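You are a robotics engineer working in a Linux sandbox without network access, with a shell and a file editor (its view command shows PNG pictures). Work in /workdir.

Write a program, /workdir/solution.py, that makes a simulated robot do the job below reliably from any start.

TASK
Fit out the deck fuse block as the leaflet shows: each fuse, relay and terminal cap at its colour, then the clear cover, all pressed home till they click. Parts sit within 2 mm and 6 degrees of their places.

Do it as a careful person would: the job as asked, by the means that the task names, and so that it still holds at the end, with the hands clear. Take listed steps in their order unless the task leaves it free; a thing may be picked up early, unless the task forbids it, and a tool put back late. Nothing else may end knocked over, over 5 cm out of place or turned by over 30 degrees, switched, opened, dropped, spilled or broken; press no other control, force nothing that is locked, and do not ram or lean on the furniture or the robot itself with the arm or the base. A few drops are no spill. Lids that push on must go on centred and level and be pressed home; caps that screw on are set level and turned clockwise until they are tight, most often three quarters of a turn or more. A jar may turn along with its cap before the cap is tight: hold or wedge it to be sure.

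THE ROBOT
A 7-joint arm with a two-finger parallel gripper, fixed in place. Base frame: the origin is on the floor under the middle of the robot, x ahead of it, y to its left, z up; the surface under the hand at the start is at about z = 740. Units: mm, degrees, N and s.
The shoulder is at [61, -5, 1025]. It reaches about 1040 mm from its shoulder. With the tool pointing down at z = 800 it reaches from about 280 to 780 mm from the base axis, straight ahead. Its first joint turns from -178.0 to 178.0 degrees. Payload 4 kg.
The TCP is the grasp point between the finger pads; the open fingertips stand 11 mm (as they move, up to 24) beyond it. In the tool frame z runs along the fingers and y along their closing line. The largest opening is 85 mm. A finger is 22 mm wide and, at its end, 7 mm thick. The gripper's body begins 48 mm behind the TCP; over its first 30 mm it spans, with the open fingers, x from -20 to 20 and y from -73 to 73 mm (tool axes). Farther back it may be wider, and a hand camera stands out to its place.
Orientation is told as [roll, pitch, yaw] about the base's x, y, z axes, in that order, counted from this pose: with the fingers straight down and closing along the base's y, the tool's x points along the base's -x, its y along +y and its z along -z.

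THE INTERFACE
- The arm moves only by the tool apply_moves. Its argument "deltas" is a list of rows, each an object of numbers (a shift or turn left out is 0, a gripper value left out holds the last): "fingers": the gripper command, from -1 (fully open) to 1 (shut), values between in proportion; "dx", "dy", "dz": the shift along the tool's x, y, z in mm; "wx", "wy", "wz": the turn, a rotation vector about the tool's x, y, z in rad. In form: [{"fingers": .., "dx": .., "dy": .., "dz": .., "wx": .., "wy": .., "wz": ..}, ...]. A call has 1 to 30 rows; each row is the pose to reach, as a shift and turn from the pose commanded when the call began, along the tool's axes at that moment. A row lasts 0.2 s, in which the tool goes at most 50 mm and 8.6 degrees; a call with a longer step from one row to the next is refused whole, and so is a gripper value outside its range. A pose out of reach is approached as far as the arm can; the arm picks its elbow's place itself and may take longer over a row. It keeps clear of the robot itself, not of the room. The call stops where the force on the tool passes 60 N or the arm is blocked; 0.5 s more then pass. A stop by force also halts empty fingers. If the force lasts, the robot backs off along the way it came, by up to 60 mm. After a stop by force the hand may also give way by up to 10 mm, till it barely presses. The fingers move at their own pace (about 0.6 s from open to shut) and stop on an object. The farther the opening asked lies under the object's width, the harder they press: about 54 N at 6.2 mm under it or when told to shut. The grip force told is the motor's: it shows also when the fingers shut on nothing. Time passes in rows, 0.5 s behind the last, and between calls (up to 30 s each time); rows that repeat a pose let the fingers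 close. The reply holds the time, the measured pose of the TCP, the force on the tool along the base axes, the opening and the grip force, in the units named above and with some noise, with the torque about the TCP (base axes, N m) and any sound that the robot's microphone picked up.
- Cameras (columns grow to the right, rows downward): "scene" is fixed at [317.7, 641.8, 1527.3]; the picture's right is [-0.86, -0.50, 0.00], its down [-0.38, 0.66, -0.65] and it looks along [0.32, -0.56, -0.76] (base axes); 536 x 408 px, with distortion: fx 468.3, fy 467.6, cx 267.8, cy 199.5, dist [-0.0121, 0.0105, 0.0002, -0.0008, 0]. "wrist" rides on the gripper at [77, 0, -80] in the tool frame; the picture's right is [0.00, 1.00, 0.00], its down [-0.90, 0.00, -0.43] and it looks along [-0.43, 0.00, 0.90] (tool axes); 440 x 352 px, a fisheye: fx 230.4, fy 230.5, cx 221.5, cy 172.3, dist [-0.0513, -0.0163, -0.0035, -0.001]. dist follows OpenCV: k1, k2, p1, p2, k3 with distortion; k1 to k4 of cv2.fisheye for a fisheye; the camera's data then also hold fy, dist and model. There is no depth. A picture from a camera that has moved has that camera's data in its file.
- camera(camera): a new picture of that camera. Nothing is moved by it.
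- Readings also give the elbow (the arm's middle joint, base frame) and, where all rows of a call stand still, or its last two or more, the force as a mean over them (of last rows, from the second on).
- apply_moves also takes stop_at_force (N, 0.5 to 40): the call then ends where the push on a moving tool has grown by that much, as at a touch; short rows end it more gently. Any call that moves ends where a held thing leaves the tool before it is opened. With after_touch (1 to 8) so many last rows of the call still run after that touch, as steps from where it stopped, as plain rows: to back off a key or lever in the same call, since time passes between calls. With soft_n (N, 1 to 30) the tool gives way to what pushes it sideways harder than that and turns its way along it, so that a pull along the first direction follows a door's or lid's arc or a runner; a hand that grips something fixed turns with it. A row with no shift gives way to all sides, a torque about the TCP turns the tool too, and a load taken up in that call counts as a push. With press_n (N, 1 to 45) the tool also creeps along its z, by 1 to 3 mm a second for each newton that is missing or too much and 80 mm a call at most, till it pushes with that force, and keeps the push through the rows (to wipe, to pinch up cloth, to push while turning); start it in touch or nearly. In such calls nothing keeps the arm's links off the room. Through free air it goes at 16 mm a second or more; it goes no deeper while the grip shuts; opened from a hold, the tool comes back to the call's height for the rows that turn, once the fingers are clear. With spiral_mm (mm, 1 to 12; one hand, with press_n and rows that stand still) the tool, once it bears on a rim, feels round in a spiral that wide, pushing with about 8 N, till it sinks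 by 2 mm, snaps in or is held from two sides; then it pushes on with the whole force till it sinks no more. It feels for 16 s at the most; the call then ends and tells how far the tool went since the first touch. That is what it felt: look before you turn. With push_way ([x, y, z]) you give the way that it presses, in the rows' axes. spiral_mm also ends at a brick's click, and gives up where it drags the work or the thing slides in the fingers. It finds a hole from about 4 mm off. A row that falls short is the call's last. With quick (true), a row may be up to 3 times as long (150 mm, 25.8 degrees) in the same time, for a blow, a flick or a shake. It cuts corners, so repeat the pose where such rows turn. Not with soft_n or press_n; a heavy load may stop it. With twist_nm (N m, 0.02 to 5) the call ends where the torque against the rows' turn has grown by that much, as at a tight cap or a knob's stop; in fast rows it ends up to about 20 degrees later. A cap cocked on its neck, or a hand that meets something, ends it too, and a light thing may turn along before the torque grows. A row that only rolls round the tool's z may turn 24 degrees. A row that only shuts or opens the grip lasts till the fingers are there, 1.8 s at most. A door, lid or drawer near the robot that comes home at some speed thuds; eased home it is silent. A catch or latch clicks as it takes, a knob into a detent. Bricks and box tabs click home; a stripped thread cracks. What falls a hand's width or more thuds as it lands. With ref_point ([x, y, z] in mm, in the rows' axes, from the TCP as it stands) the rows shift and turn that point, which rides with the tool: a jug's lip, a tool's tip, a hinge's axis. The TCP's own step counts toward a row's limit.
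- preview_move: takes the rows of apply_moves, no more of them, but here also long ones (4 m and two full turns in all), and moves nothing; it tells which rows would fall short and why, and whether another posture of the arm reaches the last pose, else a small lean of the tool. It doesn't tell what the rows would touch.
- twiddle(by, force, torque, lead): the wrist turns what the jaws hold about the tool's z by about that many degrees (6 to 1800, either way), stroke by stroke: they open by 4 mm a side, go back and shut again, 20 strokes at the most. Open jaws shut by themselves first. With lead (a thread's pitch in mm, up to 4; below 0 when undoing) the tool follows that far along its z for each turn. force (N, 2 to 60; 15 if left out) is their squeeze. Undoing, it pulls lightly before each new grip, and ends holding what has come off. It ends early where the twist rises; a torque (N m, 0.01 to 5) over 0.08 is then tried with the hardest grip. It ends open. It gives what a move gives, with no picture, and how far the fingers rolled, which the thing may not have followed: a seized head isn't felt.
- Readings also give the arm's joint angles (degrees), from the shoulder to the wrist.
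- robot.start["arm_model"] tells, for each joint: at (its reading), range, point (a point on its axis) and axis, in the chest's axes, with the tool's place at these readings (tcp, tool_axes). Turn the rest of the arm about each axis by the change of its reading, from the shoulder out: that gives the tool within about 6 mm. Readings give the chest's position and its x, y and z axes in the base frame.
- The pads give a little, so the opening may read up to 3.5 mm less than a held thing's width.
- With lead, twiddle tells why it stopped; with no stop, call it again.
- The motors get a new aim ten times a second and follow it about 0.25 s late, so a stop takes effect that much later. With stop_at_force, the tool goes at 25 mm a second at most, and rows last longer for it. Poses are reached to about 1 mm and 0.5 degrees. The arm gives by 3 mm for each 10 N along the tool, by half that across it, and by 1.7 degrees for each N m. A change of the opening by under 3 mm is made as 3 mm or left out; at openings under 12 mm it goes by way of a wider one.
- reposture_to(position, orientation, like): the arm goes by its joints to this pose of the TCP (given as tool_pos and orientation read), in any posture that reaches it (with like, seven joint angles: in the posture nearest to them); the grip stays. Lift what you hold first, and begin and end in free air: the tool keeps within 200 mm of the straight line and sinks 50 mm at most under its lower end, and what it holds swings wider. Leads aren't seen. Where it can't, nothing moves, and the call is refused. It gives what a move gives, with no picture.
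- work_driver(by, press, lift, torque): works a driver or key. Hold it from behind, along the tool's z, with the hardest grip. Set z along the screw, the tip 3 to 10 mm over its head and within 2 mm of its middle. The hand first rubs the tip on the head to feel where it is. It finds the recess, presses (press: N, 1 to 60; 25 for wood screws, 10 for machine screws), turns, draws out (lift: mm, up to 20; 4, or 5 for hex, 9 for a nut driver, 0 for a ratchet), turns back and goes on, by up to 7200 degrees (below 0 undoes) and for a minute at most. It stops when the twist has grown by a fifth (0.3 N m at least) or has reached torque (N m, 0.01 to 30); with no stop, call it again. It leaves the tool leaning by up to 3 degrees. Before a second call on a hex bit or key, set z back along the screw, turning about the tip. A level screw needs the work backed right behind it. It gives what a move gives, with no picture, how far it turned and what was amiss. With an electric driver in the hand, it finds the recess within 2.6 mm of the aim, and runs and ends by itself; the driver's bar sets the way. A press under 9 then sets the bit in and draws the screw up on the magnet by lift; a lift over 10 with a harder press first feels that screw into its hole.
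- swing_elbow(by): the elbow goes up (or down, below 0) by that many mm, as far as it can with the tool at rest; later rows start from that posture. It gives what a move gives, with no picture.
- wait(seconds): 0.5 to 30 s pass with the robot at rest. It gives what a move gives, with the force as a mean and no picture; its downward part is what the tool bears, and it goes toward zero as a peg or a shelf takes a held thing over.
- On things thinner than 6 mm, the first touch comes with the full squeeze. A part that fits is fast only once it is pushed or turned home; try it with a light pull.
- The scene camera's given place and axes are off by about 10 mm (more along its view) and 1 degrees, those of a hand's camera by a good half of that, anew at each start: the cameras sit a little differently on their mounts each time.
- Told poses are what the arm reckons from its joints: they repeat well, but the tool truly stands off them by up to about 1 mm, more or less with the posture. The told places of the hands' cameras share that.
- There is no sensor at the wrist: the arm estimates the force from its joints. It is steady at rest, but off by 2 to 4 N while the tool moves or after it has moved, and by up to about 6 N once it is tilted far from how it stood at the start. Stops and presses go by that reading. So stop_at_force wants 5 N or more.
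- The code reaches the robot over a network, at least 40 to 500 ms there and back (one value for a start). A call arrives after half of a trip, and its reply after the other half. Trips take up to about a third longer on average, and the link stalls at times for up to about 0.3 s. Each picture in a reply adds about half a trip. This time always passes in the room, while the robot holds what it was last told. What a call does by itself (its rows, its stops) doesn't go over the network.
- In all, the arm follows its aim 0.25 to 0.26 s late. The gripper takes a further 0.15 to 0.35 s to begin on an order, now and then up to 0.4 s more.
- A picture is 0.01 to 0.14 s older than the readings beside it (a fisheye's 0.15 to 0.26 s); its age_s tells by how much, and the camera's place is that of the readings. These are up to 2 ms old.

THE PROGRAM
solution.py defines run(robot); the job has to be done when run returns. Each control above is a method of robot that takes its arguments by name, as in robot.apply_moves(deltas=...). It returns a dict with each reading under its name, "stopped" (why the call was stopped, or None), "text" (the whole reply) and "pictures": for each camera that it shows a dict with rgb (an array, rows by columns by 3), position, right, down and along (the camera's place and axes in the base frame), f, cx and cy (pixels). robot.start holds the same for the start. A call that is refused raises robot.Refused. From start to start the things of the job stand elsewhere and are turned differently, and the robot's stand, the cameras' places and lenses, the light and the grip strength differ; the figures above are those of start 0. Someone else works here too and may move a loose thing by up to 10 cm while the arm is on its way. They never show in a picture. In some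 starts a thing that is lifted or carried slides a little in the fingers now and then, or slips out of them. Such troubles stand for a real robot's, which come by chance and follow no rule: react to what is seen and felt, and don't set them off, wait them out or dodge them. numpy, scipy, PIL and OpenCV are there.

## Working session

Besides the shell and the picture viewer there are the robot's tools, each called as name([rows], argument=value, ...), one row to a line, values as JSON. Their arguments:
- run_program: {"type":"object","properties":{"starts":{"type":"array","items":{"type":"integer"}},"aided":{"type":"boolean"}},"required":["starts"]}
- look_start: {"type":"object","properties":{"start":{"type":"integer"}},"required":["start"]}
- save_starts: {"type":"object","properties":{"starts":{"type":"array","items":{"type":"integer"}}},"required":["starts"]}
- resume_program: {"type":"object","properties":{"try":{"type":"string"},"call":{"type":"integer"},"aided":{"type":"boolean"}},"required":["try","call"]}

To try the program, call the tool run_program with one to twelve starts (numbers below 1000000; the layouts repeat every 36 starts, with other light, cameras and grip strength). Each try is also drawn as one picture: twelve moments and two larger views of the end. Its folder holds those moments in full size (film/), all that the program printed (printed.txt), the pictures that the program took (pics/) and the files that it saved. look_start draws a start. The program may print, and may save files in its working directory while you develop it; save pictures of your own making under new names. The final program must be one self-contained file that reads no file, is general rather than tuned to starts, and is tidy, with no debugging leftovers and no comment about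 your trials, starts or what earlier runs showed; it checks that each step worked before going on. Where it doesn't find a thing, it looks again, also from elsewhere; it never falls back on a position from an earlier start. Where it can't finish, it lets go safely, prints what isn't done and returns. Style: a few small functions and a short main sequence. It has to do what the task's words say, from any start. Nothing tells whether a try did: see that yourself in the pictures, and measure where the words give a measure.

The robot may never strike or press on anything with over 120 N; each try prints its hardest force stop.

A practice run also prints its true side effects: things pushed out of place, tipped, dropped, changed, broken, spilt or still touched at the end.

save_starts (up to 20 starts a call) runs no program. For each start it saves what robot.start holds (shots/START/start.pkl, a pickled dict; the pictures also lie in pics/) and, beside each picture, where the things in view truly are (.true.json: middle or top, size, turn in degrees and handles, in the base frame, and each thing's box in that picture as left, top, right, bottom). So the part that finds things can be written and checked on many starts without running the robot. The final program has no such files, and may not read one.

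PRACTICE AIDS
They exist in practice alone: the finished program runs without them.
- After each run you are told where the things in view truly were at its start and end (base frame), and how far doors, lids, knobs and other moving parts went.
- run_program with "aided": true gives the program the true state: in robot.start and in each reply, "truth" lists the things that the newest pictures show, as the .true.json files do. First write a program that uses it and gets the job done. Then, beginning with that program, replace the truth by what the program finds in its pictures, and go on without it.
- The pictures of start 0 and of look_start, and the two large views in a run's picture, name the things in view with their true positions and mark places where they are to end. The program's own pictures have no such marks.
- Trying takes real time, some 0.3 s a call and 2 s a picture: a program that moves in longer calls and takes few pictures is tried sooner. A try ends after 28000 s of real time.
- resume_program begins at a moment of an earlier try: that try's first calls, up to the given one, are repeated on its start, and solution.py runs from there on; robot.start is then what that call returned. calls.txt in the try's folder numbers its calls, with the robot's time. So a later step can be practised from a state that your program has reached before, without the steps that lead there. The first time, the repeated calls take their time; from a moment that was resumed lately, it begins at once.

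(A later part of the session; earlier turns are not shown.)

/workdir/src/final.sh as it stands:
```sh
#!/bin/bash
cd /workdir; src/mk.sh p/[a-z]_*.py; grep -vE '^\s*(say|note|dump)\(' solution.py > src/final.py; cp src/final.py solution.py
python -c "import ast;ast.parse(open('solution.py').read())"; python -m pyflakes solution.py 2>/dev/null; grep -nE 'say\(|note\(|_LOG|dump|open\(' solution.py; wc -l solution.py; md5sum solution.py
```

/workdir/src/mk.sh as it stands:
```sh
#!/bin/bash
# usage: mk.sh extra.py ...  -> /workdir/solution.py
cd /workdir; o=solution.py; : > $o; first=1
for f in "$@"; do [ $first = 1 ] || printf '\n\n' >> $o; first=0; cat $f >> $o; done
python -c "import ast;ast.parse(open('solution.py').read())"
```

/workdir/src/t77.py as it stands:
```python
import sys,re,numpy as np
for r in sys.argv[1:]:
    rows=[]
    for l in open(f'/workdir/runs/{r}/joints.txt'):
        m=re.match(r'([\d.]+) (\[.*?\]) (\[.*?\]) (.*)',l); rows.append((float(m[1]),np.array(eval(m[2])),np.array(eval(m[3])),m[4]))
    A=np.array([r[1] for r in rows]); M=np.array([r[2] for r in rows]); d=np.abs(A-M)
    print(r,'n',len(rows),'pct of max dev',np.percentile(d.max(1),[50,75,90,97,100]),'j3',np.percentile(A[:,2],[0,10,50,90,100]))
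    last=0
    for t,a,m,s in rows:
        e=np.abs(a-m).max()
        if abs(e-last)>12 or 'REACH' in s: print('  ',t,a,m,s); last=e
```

run_program(starts=[377,381,382,384,385,386,387,388], aided=true)

```text
start 377: the program ran to its end; ended at 1231 s after 595 calls; force stops 0; side effects: none; picture: runs/041_start377/film.png
truly, at the start (base frame, mm): blue maxi fuse middle [560.0, -64.0, 767.0], turned -90.0 degrees; blue maxi fuse middle [630.0, -64.0, 767.0], turned -90.0 degrees; yellow maxi fuse middle [529.0, 102.0, 753.0], turned 54.0 degrees; yellow maxi fuse middle [604.0, 104.0, 753.0], turned 84.0 degrees; orange maxi fuse middle [595.0, 29.0, 753.0], turned -137.0 degrees; orange maxi fuse middle [630.0, 8.0, 767.0], turned -90.0 degrees; green maxi fuse middle [584.0, 141.0, 753.0], turned 14.0 degrees; green maxi fuse middle [656.0, 138.0, 753.0], turned -131.0 degrees; red maxi fuse middle [560.0, -28.0, 767.0], turned -90.0 degrees; red maxi fuse middle [630.0, -28.0, 767.0], turned -90.0 degrees; black plug-in relay middle [750.0, 95.0, 763.0], turned 65.0 degrees; grey plug-in relay middle [687.0, 29.0, 763.0], turned 35.0 degrees; black plug-in relay middle [757.0, -76.0, 763.0], turned -119.0 degrees; red terminal cap middle [579.0, -448.0, 761.0], turned -57.0 degrees; black terminal cap middle [529.0, -519.0, 761.0], turned -32.0 degrees; clear fuse cover middle [685.0, -515.0, 780.0], turned -90.0 degrees
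truly, at the end (base frame, mm): blue maxi fuse middle [649.0, -230.0, 791.0], turned -90.0 degrees; blue maxi fuse middle [701.0, -155.0, 791.0], turned -90.0 degrees; yellow maxi fuse middle [701.0, -180.0, 791.0], turned 90.0 degrees; yellow maxi fuse middle [649.0, -205.0, 791.0], turned -90.0 degrees; orange maxi fuse middle [701.0, -205.0, 791.0], turned 90.0 degrees; orange maxi fuse middle [649.0, -255.0, 791.0], turned -90.0 degrees; green maxi fuse middle [701.0, -230.0, 791.0], turned 90.0 degrees; green maxi fuse middle [649.0, -155.0, 791.0], turned -90.0 degrees; red maxi fuse middle [649.0, -180.0, 791.0], turned 90.0 degrees; red maxi fuse middle [701.0, -255.0, 791.0], turned -90.0 degrees; black plug-in relay middle [721.0, -310.0, 794.0], turned -90.0 degrees; grey plug-in relay middle [675.0, -310.0, 794.0], turned -90.0 degrees; black plug-in relay middle [629.0, -310.0, 794.0], turned 90.0 degrees; red terminal cap middle [707.0, -361.0, 792.0], turned -136.0 degrees; black terminal cap middle [643.0, -361.0, 792.0], turned -131.0 degrees; clear fuse cover middle [675.0, -205.0, 804.0], turned -90.0 degrees
All parts have clicked home.

start 381: the program ran to its end; ended at 1622 s after 697 calls; force stops 0; side effects: none; picture: runs/041_start381/film.png
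truly, at the start (base frame, mm): blue maxi fuse middle [580.0, -37.0, 753.0], turned 171.0 degrees; blue maxi fuse middle [654.0, -36.0, 753.0], turned 151.0 degrees; yellow maxi fuse middle [585.0, 214.0, 753.0], turned 89.0 degrees; yellow maxi fuse middle [624.0, 205.0, 753.0], turned 66.0 degrees; orange maxi fuse middle [560.0, 58.0, 767.0], turned -90.0 degrees; orange maxi fuse middle [630.0, 58.0, 767.0], turned -90.0 degrees; green maxi fuse middle [544.0, 163.0, 753.0], turned 128.0 degrees; green maxi fuse middle [630.0, 94.0, 767.0], turned -90.0 degrees; red maxi fuse middle [525.0, 24.0, 753.0], turned -77.0 degrees; red maxi fuse middle [630.0, 22.0, 767.0], turned -90.0 degrees; black plug-in relay middle [702.0, 145.0, 763.0], turned 15.0 degrees; grey plug-in relay middle [720.0, 53.0, 769.0], turned -90.0 degrees; black plug-in relay middle [720.0, -9.0, 769.0], turned -90.0 degrees; red terminal cap middle [530.0, -310.0, 761.0], turned 47.0 degrees; black terminal cap middle [601.0, -460.0, 761.0], turned 141.0 degrees; clear fuse cover middle [685.0, -465.0, 780.0], turned -90.0 degrees
truly, at the end (base frame, mm): blue maxi fuse middle [649.0, -180.0, 791.0], turned 90.0 degrees; blue maxi fuse middle [701.0, -105.0, 792.0], turned -90.0 degrees; yellow maxi fuse middle [649.0, -155.0, 791.0], turned 90.0 degrees; yellow maxi fuse middle [701.0, -130.0, 791.0], turned 90.0 degrees; orange maxi fuse middle [649.0, -205.0, 791.0], turned 90.0 degrees; orange maxi fuse middle [701.0, -155.0, 791.0], turned -90.0 degrees; green maxi fuse middle [701.0, -180.0, 791.0], turned -90.0 degrees; green maxi fuse middle [649.0, -105.0, 791.0], turned -90.0 degrees; red maxi fuse middle [701.0, -205.0, 791.0], turned -90.0 degrees; red maxi fuse middle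 [649.0, -130.0, 791.0], turned -90.0 degrees; black plug-in relay middle [721.0, -260.0, 794.0], turned -90.0 degrees; grey plug-in relay middle [675.0, -260.0, 794.0], turned -90.0 degrees; black plug-in relay middle [629.0, -260.0, 794.0], turned -90.0 degrees; red terminal cap middle [707.0, -311.0, 792.0], turned 46.0 degrees; black terminal cap middle [643.0, -311.0, 792.0], turned 49.0 degrees; clear fuse cover middle [675.0, -155.0, 804.0], turned -90.0 degrees
All parts have clicked home.

start 382: the program ran to its end; ended at 1190 s after 631 calls; force stops 0; side effects: none; picture: runs/041_start382/film.png
truly, at the start (base frame, mm): blue maxi fuse middle [533.0, 105.0, 753.0], turned 147.0 degrees; blue maxi fuse middle [618.0, 114.0, 753.0], turned 179.0 degrees; yellow maxi fuse middle [594.0, 298.0, 753.0], turned 25.0 degrees; yellow maxi fuse middle [627.0, 321.0, 753.0], turned -161.0 degrees; orange maxi fuse middle [523.0, 204.0, 753.0], turned -171.0 degrees; orange maxi fuse middle [630.0, 208.0, 767.0], turned -90.0 degrees; green maxi fuse middle [560.0, 244.0, 767.0], turned -90.0 degrees; green maxi fuse middle [667.0, 266.0, 753.0], turned -19.0 degrees; red maxi fuse middle [526.0, 162.0, 753.0], turned 82.0 degrees; red maxi fuse middle [630.0, 172.0, 767.0], turned -90.0 degrees; black plug-in relay middle [741.0, 299.0, 763.0], turned 127.0 degrees; grey plug-in relay middle [720.0, 203.0, 769.0], turned -90.0 degrees; black plug-in relay middle [779.0, 120.0, 763.0], turned -47.0 degrees; red terminal cap middle [558.0, -166.0, 761.0], turned 61.0 degrees; black terminal cap middle [585.0, -320.0, 761.0], turned 122.0 degrees; clear fuse cover middle [685.0, -315.0, 780.0], turned -90.0 degrees
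truly, at the end (base frame, mm): blue maxi fuse middle [649.0, -30.0, 791.0], turned -90.0 degrees; blue maxi fuse middle [701.0, 45.0, 791.0], turned -90.0 degrees; yellow maxi fuse middle [649.0, -5.0, 791.0], turned -90.0 degrees; yellow maxi fuse middle [701.0, 20.0, 791.0], turned 90.0 degrees; orange maxi fuse middle [701.0, -5.0, 791.0], turned 90.0 degrees; orange maxi fuse middle [649.0, -55.0, 791.0], turned 90.0 degrees; green maxi fuse middle [649.0, 45.0, 791.0], turned -90.0 degrees; green maxi fuse middle [701.0, -30.0, 791.0], turned -90.0 degrees; red maxi fuse middle [649.0, 20.0, 791.0], turned -90.0 degrees; red maxi fuse middle [701.0, -55.0, 791.0], turned -90.0 degrees; black plug-in relay middle [721.0, -110.0, 794.0], turned -90.0 degrees; grey plug-in relay middle [675.0, -110.0, 794.0], turned -90.0 degrees; black plug-in relay middle [629.0, -110.0, 794.0], turned -90.0 degrees; red terminal cap middle [707.0, -161.0, 792.0], turned 131.0 degrees; black terminal cap middle [643.0, -161.0, 792.0], turned 166.0 degrees; clear fuse cover middle [675.0, -5.0, 804.0], turned -90.0 degrees
All parts have clicked home.

start 384: the program ran to its end; ended at 980 s after 514 calls; force stops 0; side effects: none; picture: runs/041_start384/film.png
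truly, at the start (base frame, mm): blue maxi fuse middle [493.0, 49.0, 753.0], turned -120.0 degrees; blue maxi fuse middle [580.0, 86.0, 767.0], turned -90.0 degrees; yellow maxi fuse middle [511.0, 279.0, 753.0], turned -133.0 degrees; yellow maxi fuse middle [580.0, 230.0, 767.0], turned -90.0 degrees; orange maxi fuse middle [510.0, 158.0, 767.0], turned -90.0 degrees; orange maxi fuse middle [580.0, 158.0, 767.0], turned -90.0 degrees; green maxi fuse middle [474.0, 181.0, 753.0], turned 6.0 degrees; green maxi fuse middle [592.0, 277.0, 753.0], turned 142.0 degrees; red maxi fuse middle [510.0, 122.0, 767.0], turned -90.0 degrees; red maxi fuse middle [580.0, 122.0, 767.0], turned -90.0 degrees; black plug-in relay middle [680.0, 247.0, 763.0], turned -5.0 degrees; grey plug-in relay middle [670.0, 153.0, 769.0], turned -90.0 degrees; black plug-in relay middle [732.0, 104.0, 763.0], turned -69.0 degrees; red terminal cap middle [511.0, -297.0, 761.0], turned 102.0 degrees; black terminal cap middle [503.0, -410.0, 761.0], turned 162.0 degrees; clear fuse cover middle [634.0, -400.0, 780.0], turned 68.0 degrees
truly, at the end (base frame, mm): blue maxi fuse middle [651.0, -5.0, 791.0], turned -90.0 degrees; blue maxi fuse middle [599.0, -80.0, 791.0], turned -90.0 degrees; yellow maxi fuse middle [651.0, -30.0, 791.0], turned -90.0 degrees; yellow maxi fuse middle [599.0, -55.0, 791.0], turned -90.0 degrees; orange maxi fuse middle [651.0, -55.0, 791.0], turned -90.0 degrees; orange maxi fuse middle [599.0, -105.0, 791.0], turned 90.0 degrees; green maxi fuse middle [599.0, -5.0, 791.0], turned -90.0 degrees; green maxi fuse middle [651.0, -80.0, 791.0], turned 90.0 degrees; red maxi fuse middle [651.0, -105.0, 791.0], turned -90.0 degrees; red maxi fuse middle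 [599.0, -30.0, 791.0], turned -90.0 degrees; black plug-in relay middle [671.0, -160.0, 794.0], turned -90.0 degrees; grey plug-in relay middle [625.0, -160.0, 794.0], turned -90.0 degrees; black plug-in relay middle [579.0, -160.0, 794.0], turned -90.0 degrees; red terminal cap middle [657.0, -211.0, 792.0], turned 140.0 degrees; black terminal cap middle [593.0, -211.0, 792.0], turned 45.0 degrees; clear fuse cover middle [625.0, -55.0, 804.0], turned 90.0 degrees
All parts have clicked home.

start 385: the program ran to its end; ended at 1065 s after 517 calls; force stops 0; side effects: none; picture: runs/041_start385/film.png
truly, at the start (base frame, mm): blue maxi fuse middle [527.0, 53.0, 753.0], turned -144.0 degrees; blue maxi fuse middle [630.0, 136.0, 767.0], turned -90.0 degrees; yellow maxi fuse middle [543.0, 308.0, 753.0], turned -144.0 degrees; yellow maxi fuse middle [621.0, 313.0, 753.0], turned -117.0 degrees; orange maxi fuse middle [560.0, 208.0, 767.0], turned -90.0 degrees; orange maxi fuse middle [630.0, 208.0, 767.0], turned -90.0 degrees; green maxi fuse middle [526.0, 261.0, 753.0], turned 147.0 degrees; green maxi fuse middle [630.0, 244.0, 767.0], turned -90.0 degrees; red maxi fuse middle [560.0, 172.0, 767.0], turned -90.0 degrees; red maxi fuse middle [630.0, 172.0, 767.0], turned -90.0 degrees; black plug-in relay middle [697.0, 322.0, 763.0], turned -167.0 degrees; grey plug-in relay middle [720.0, 203.0, 769.0], turned -90.0 degrees; black plug-in relay middle [781.0, 125.0, 763.0], turned -20.0 degrees; red terminal cap middle [560.0, -265.0, 761.0], turned -90.0 degrees; black terminal cap middle [526.0, -395.0, 761.0], turned -122.0 degrees; clear fuse cover middle [725.0, -316.0, 780.0], turned -63.0 degrees
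truly, at the end (base frame, mm): blue maxi fuse middle [649.0, -30.0, 791.0], turned -90.0 degrees; blue maxi fuse middle [701.0, 45.0, 791.0], turned -90.0 degrees; yellow maxi fuse middle [701.0, 20.0, 791.0], turned -90.0 degrees; yellow maxi fuse middle [649.0, -5.0, 792.0], turned -90.0 degrees; orange maxi fuse middle [649.0, -55.0, 791.0], turned -90.0 degrees; orange maxi fuse middle [701.0, -5.0, 791.0], turned -90.0 degrees; green maxi fuse middle [701.0, -30.0, 791.0], turned -90.0 degrees; green maxi fuse middle [649.0, 45.0, 791.0], turned -90.0 degrees; red maxi fuse middle [649.0, 20.0, 792.0], turned -90.0 degrees; red maxi fuse middle [701.0, -55.0, 791.0], turned 90.0 degrees; black plug-in relay middle [721.0, -110.0, 794.0], turned -90.0 degrees; grey plug-in relay middle [675.0, -110.0, 794.0], turned -90.0 degrees; black plug-in relay middle [629.0, -110.0, 794.0], turned -90.0 degrees; red terminal cap middle [707.0, -161.0, 792.0], turned 112.0 degrees; black terminal cap middle [643.0, -161.0, 792.0], turned -66.0 degrees; clear fuse cover middle [675.0, -5.0, 804.0], turned -90.0 degrees
All parts have clicked home.

start 386: the program ran to its end; ended at 982 s after 519 calls; force stops 0; side effects: none; picture: runs/041_start386/film.png
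truly, at the start (base frame, mm): blue maxi fuse middle [560.0, -64.0, 767.0], turned -90.0 degrees; blue maxi fuse middle [630.0, -64.0, 767.0], turned -90.0 degrees; yellow maxi fuse middle [526.0, 35.0, 753.0], turned -56.0 degrees; yellow maxi fuse middle [630.0, 80.0, 767.0], turned -90.0 degrees; orange maxi fuse middle [560.0, 8.0, 767.0], turned -90.0 degrees; orange maxi fuse middle [630.0, 8.0, 767.0], turned -90.0 degrees; green maxi fuse middle [554.0, 151.0, 753.0], turned 37.0 degrees; green maxi fuse middle [628.0, 136.0, 753.0], turned 131.0 degrees; red maxi fuse middle [560.0, -28.0, 767.0], turned -90.0 degrees; red maxi fuse middle [630.0, -28.0, 767.0], turned -90.0 degrees; black plug-in relay middle [728.0, 157.0, 763.0], turned 62.0 degrees; grey plug-in relay middle [720.0, 3.0, 769.0], turned -90.0 degrees; black plug-in relay middle [784.0, -43.0, 763.0], turned -54.0 degrees; red terminal cap middle [548.0, -430.0, 761.0], turned -105.0 degrees; black terminal cap middle [543.0, -522.0, 761.0], turned -154.0 degrees; clear fuse cover middle [685.0, -515.0, 780.0], turned -90.0 degrees
truly, at the end (base frame, mm): blue maxi fuse middle [649.0, -230.0, 791.0], turned -90.0 degrees; blue maxi fuse middle [701.0, -155.0, 791.0], turned -90.0 degrees; yellow maxi fuse middle [701.0, -180.0, 791.0], turned 90.0 degrees; yellow maxi fuse middle [649.0, -205.0, 791.0], turned -90.0 degrees; orange maxi fuse middle [649.0, -255.0, 791.0], turned -90.0 degrees; orange maxi fuse middle [701.0, -205.0, 791.0], turned 90.0 degrees; green maxi fuse middle [701.0, -230.0, 791.0], turned 90.0 degrees; green maxi fuse middle [649.0, -155.0, 791.0], turned -90.0 degrees; red maxi fuse middle [649.0, -180.0, 791.0], turned -90.0 degrees; red maxi fuse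 middle [701.0, -255.0, 791.0], turned -90.0 degrees; black plug-in relay middle [629.0, -310.0, 794.0], turned -90.0 degrees; grey plug-in relay middle [675.0, -310.0, 794.0], turned -90.0 degrees; black plug-in relay middle [721.0, -310.0, 794.0], turned -90.0 degrees; red terminal cap middle [707.0, -361.0, 792.0], turned 166.0 degrees; black terminal cap middle [643.0, -361.0, 792.0], turned 119.0 degrees; clear fuse cover middle [675.0, -205.0, 804.0], turned -90.0 degrees
All parts have clicked home.

start 387: the program ran to its end; ended at 1165 s after 601 calls; force stops 0; side effects: none; picture: runs/041_start387/film.png
truly, at the start (base frame, mm): blue maxi fuse middle [499.0, -43.0, 753.0], turned 56.0 degrees; blue maxi fuse middle [595.0, -40.0, 753.0], turned -62.0 degrees; yellow maxi fuse middle [544.0, 179.0, 753.0], turned -19.0 degrees; yellow maxi fuse middle [611.0, 208.0, 753.0], turned 103.0 degrees; orange maxi fuse middle [510.0, 58.0, 767.0], turned -90.0 degrees; orange maxi fuse middle [582.0, 154.0, 753.0], turned -172.0 degrees; green maxi fuse middle [476.0, 146.0, 753.0], turned 148.0 degrees; green maxi fuse middle [619.0, 68.0, 753.0], turned -154.0 degrees; red maxi fuse middle [510.0, 22.0, 767.0], turned -90.0 degrees; red maxi fuse middle [580.0, 22.0, 767.0], turned -90.0 degrees; black plug-in relay middle [680.0, 165.0, 763.0], turned -35.0 degrees; grey plug-in relay middle [710.0, 42.0, 763.0], turned 37.0 degrees; black plug-in relay middle [736.0, -13.0, 763.0], turned 17.0 degrees; red terminal cap middle [504.0, -322.0, 761.0], turned -179.0 degrees; black terminal cap middle [478.0, -456.0, 761.0], turned -55.0 degrees; clear fuse cover middle [647.0, -475.0, 780.0], turned 134.0 degrees
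truly, at the end (base frame, mm): blue maxi fuse middle [599.0, -180.0, 791.0], turned -90.0 degrees; blue maxi fuse middle [651.0, -105.0, 791.0], turned 90.0 degrees; yellow maxi fuse middle [651.0, -130.0, 791.0], turned -90.0 degrees; yellow maxi fuse middle [599.0, -155.0, 791.0], turned 90.0 degrees; orange maxi fuse middle [599.0, -205.0, 791.0], turned -90.0 degrees; orange maxi fuse middle [651.0, -155.0, 791.0], turned -90.0 degrees; green maxi fuse middle [599.0, -105.0, 792.0], turned -90.0 degrees; green maxi fuse middle [651.0, -180.0, 791.0], turned 90.0 degrees; red maxi fuse middle [599.0, -130.0, 791.0], turned -90.0 degrees; red maxi fuse middle [651.0, -205.0, 791.0], turned 90.0 degrees; black plug-in relay middle [671.0, -260.0, 794.0], turned 90.0 degrees; grey plug-in relay middle [625.0, -260.0, 794.0], turned 90.0 degrees; black plug-in relay middle [579.0, -260.0, 794.0], turned -90.0 degrees; red terminal cap middle [657.0, -311.0, 792.0], turned -108.0 degrees; black terminal cap middle [593.0, -311.0, 792.0], turned -153.0 degrees; clear fuse cover middle [625.0, -155.0, 804.0], turned 90.0 degrees
All parts have clicked home.

start 388: the program ran to its end; ended at 1177 s after 543 calls; force stops 0; side effects: none; picture: runs/041_start388/film.png
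truly, at the start (base frame, mm): blue maxi fuse middle [560.0, 36.0, 767.0], turned -90.0 degrees; blue maxi fuse middle [630.0, 36.0, 767.0], turned -90.0 degrees; yellow maxi fuse middle [523.0, 149.0, 753.0], turned -3.0 degrees; yellow maxi fuse middle [630.0, 180.0, 767.0], turned -90.0 degrees; orange maxi fuse middle [560.0, 108.0, 767.0], turned -90.0 degrees; orange maxi fuse middle [630.0, 108.0, 767.0], turned -90.0 degrees; green maxi fuse middle [578.0, 245.0, 753.0], turned -31.0 degrees; green maxi fuse middle [623.0, 238.0, 753.0], turned -11.0 degrees; red maxi fuse middle [560.0, 72.0, 767.0], turned -90.0 degrees; red maxi fuse middle [630.0, 72.0, 767.0], turned -90.0 degrees; black plug-in relay middle [692.0, 214.0, 763.0], turned 122.0 degrees; grey plug-in relay middle [720.0, 103.0, 769.0], turned -90.0 degrees; black plug-in relay middle [756.0, 39.0, 763.0], turned -70.0 degrees; red terminal cap middle [570.0, -332.0, 761.0], turned -118.0 degrees; black terminal cap middle [534.0, -405.0, 761.0], turned -68.0 degrees; clear fuse cover middle [685.0, -415.0, 780.0], turned -90.0 degrees
truly, at the end (base frame, mm): blue maxi fuse middle [649.0, -130.0, 791.0], turned -90.0 degrees; blue maxi fuse middle [701.0, -55.0, 791.0], turned -90.0 degrees; yellow maxi fuse middle [649.0, -105.0, 791.0], turned -90.0 degrees; yellow maxi fuse middle [701.0, -80.0, 791.0], turned -90.0 degrees; orange maxi fuse middle [649.0, -155.0, 791.0], turned 90.0 degrees; orange maxi fuse middle [701.0, -105.0, 791.0], turned -90.0 degrees; green maxi fuse middle [701.0, -130.0, 791.0], turned 90.0 degrees; green maxi fuse middle [649.0, -55.0, 791.0], turned -90.0 degrees; red maxi fuse middle [649.0, -80.0, 791.0], turned -90.0 degrees; red maxi fuse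 middle [701.0, -155.0, 791.0], turned 90.0 degrees; black plug-in relay middle [629.0, -210.0, 794.0], turned -90.0 degrees; grey plug-in relay middle [675.0, -210.0, 794.0], turned -90.0 degrees; black plug-in relay middle [721.0, -210.0, 794.0], turned 90.0 degrees; red terminal cap middle [707.0, -261.0, 792.0], turned 77.0 degrees; black terminal cap middle [643.0, -261.0, 792.0], turned -37.0 degrees; clear fuse cover middle [675.0, -105.0, 804.0], turned -90.0 degrees
All parts have clicked home.
```

```bash
cd /workdir; grep -E "TROUBLE|UNWIND" runs/041_*/dev.txt | cut -c1-150; cd src; for r in ../runs/041_*; do python t77.py $(basename $r) | head -1; awk '{gsub(/[][,]/," "); if ($7<m||NR==1) m=$7} END {print "  min j6", m}' $r/joints.txt; done; grep -c REACH ../runs/041_*/joints.txt | tr '\n' ' '; grep -E "^==|TROUBLE" ../runs/041_start381/dev.txt | cut -c1-110 | head -60
```

```text
runs/041_start381/dev.txt:TROUBLE stopped in row 11: the held thing left the tool; the commanded pose is now the measured one
runs/041_start381/dev.txt:TROUBLE stopped in row 25: the held thing left the tool; the commanded pose is now the measured one
runs/041_start381/dev.txt:TROUBLE stopped in row 7: the held thing left the tool; the commanded pose is now the measured one
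runs/041_start381/dev.txt:TROUBLE stopped in row 10: the held thing left the tool; the commanded pose is now the measured one
runs/041_start385/dev.txt:TROUBLE stopped in row 6: the held thing left the tool; the commanded pose is now the measured one
runs/041_start387/dev.txt:TROUBLE the green fuse isn't where it was
runs/041_start388/dev.txt:TROUBLE stopped in row 8: the held thing left the tool; the commanded pose is now the measured one
runs/041_start388/dev.txt:TROUBLE stopped in row 21: the held thing left the tool; the commanded pose is now the measured one
041_start377 n 489 pct of max dev [19. 29. 38. 45. 64.] j3 [-43. -20.  10.  35.  64.]
  min j6 6
041_start381 n 563 pct of max dev [ 9. 23. 36. 44. 63.] j3 [-48.  -26.   -2.   23.8  44. ]
  min j6 5
041_start382 n 517 pct of max dev [13. 23. 34. 49. 64.] j3 [-54. -30.   0.  24.  39.]
  min j6 12
041_start384 n 421 pct of max dev [23.  32.  39.  53.4 60. ] j3 [-59. -29.  15.  34.  47.]
  min j6 9
041_start385 n 419 pct of max dev [14. 26. 33. 41. 69.] j3 [-56. -22.   2.  28.  34.]
  min j6 12
041_start386 n 425 pct of max dev [10.   20.   29.   50.28 60.  ] j3 [-47. -18.   2.  27.  50.]
  min j6 10
041_start387 n 489 pct of max dev [17.   28.   36.   53.36 65.  ] j3 [-55.  -34.   -5.   22.2  40. ]
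  min j6 8
041_start388 n 443 pct of max dev [13. 23. 31. 49. 64.] j3 [-50. -26.  -3.  22.  47.]
  min j6 4
../runs/041_start377/joints.txt:0 ../runs/041_start381/joints.txt:0 ../runs/041_start382/joints.txt:0 ../runs/041_start384/joints.txt:0 ../runs/041_start385/joints.txt:0 ../runs/041_start386/joints.txt:0 ../runs/041_start387/joints.txt:0 ../runs/041_start388/joints.txt:0 == blue fuse [-15. 168. -19.] st 2 cost 25 w 29.2 2.2 sl 0 0 [-145.   40.  -19.] t 104 pic 27
== blue fuse [-145.   39.  -19.] st 1 cost 14 w 29.2 4.5 sl 45 45 [-115.  335.    0.] t 163 pic 30
== blue fuse [-115.  335.    0.] st 0 cost 1 w 8.9 4.5 sl 0 0 [ 26. 100.  24.] t 198 pic 32
== blue fuse [-89. 167. -19.] st 2 cost 27 w 29.2 2.2 sl 0 0 [-145.   40.  -19.] t 237 pic 34
== blue fuse [-145.   40.  -19.] st 1 cost 14 w 29.2 4.5 sl 45 45 [-115.  191.    0.] t 265 pic 37
== blue fuse [-115.  191.    0.] st 0 cost 1 w 8.9 4.5 sl 0 0 [-26.  25.  24.] t 302 pic 39
== yellow fuse [-52. 404. -19.] st 1 cost 15 w 29.2 4.5 sl 45 45 [-115.  335.    0.] t 338 pic 41
== yellow fuse [-115.  335.    0.] st 0 cost 2 w 29.2 4.5 sl 0 0 [26. 75. 24.] t 376 pic 43
== yellow fuse [-96. 418. -19.] st 3 cost 27 w 34.0 4.5 sl 0 0 [-145.   40.  -19.] t 419 pic 45
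TROUBLE stopped in row 11: the held thing left the tool; the commanded pose is now the measured one
== yellow fuse [-101.  247.  -13.] st 3 cost 32 w 29.2 4.5 sl 7 7 [-145.   40.  -13.] t 462 pic 50
== yellow fuse [-144.   40.  -13.] st 2 cost 28 w 29.2 4.5 sl 52 38 [-145.   40.  -19.] t 514 pic 56
== yellow fuse [-145.   40.  -19.] st 1 cost 14 w 29.2 4.5 sl 45 45 [-115.  191.    0.] t 546 pic 59
== yellow fuse [-115.  191.    0.] st 0 cost 2 w 29.2 4.5 sl 0 0 [-26.  50.  24.] t 584 pic 61
== orange fuse [-115.  263.    1.] st 0 cost 2 w 29.2 4.5 sl 1 0 [-26.   0.  24.] t 620 pic 63
== orange fuse [-45. 263.   1.] st 0 cost 2 w 29.2 4.5 sl 1 0 [26. 50. 24.] t 666 pic 65
== green fuse [-45. 299.   0.] st 0 cost 1 w 8.9 4.5 sl 1 0 [-26. 100.  24.] t 706 pic 67
== green fuse [-126.  364.  -19.] st 2 cost 23 w 29.2 4.5 sl 0 0 [-145.   40.  -19.] t 745 pic 69
== green fuse [-145.   40.  -19.] st 1 cost 14 w 29.2 4.5 sl 37 52 [-45. 263.   0.] t 778 pic 72
== green fuse [-45. 263.   0.] st 0 cost 2 w 29.2 4.5 sl 0 0 [26. 25. 24.] t 818 pic 74
TROUBLE stopped in row 25: the held thing left the tool; the commanded pose is now the measured one
== on top green fuse
== red fuse [-45. 227.   0.] st 0 cost 2 w 29.2 4.5 sl 1 0 [-26.  75.  24.] t 878 pic 79
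== red fuse [-150.  235.  -19.] st 3 cost 26 w 34.0 4.5 sl 0 0 [-145.   40.  -19.] t 918 pic 81
== red fuse [-145.   40.  -19.] st 1 cost 14 w 29.2 4.5 sl 45 45 [-45. 335.   0.] t 967 pic 87
== red fuse [-45. 335.   0.] st 0 cost 2 w 29.2 4.5 sl 0 0 [26.  0. 24.] t 1001 pic 89
== grey relay [ 45. 258.   2.] st 0 cost 1 w 28 4.5 sl 1 0 [  0. -55.  26.] t 1042 pic 91
== black relay [ 45. 196.   2.] st 0 cost 1 w 28 4.5 sl 1 0 [-46. -55.  26.] t 1086 pic 93
== black relay [ 22. 348. -10.] st 2 cost 25 w 28 4.5 sl 0 0 [-145.   40.  -10.] t 1134 pic 95
== black relay [-145.   41.  -10.] st 1 cost 11 w 28 4.5 sl 37 52 [ 45. 320.   2.] t 1162 pic 98
TROUBLE stopped in row 7: the held thing left the tool; the commanded pose is now the measured one
== black relay [-101.   61.   -6.] st 3 cost 41 w 36 4.5 sl 0 0 [-145.   40.   -6.] t 1210 pic 103
== black relay [-140.   40.  -10.] st 2 cost 37 w 28 4.5 sl 35 53 [-145.  110.  -12.] t 1258 pic 109
== black relay [-145.  110.  -12.] st 2 cost 29 w 28 4.5 sl 0 0 [-145.  110.  -12.] t 1290 pic 112
TROUBLE stopped in row 10: the held thing left the tool; the commanded pose is now the measured one
== black relay [-145.  111.  -12.] st 2 cost 27 w 28 4.5 sl 38 53 [-145.  110.  -10.] t 1336 pic 117
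== black relay [-145.  110.  -10.] st 1 cost 10 w 28 4.5 sl 45 45 [ 45. 320.   2.] t 1379 pic 120
== black relay [ 45. 320.   2.] st 0 cost 2 w 28 4.5 sl 8 8 [ 46. -55.  26.] t 1412 pic 122
== black cap [ -74. -255.  -11.] st 0 cost 2 w 22 4.5 sl 15 15 [ -32. -106.   18.] t 1464 pic 124
== red cap [-145. -105.  -11.] st 0 cost 2 w 22 4.5 sl 15 15 [  32. -106.   18.] t 1506 pic 126
== clear cover [  10. -260.   28.] st 0 cost 3 w 48 4.5 sl 23 22 [ 0. 50. 52.] t 1555 pic 131
```

```bash
cd /workdir; bash src/final.sh; awk 'length>125' solution.py | wc -l; grep -nE "truth|start [0-9]|trial|debug|pickle" solution.py; grep -n "def unwind" -A12 solution.py
```

```text
1495 solution.py
386a6897e60f1b66deab2d4ce7b5c171  solution.py
0
942:    def unwind(self):
943-        """Takes the hand up to free air and in line with the forearm, from where the usual posture can be regained."""
944-        arm, free = self.arm, inv(self.arm.kit) @ shift(470, 0, 1120) @ turn(Y, -50) @ turn(Z, 180) @ DOWN
945-        arm.line(shift(0, 0, 100) @ arm.aim, 20)
946-        arm.line(frame(arm.aim[:3, :3], origin(free)), 30)
947-        arm.line(frame(Rotation.align_vectors(free[:3, 2], arm.aim[:3, 2])[0].as_matrix() @ arm.aim[:3, :3], origin(free)))
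948-        if arm.above(free) > -100:
949-            arm.reposture(free)
950-
951-    def travel(self, goal, load=Solid()):
952-        """Takes the hand to the goal in as low a bow as is free, and a load also as straight as can be."""
953-        if self.arm.astray:
954-            self.unwind()
```

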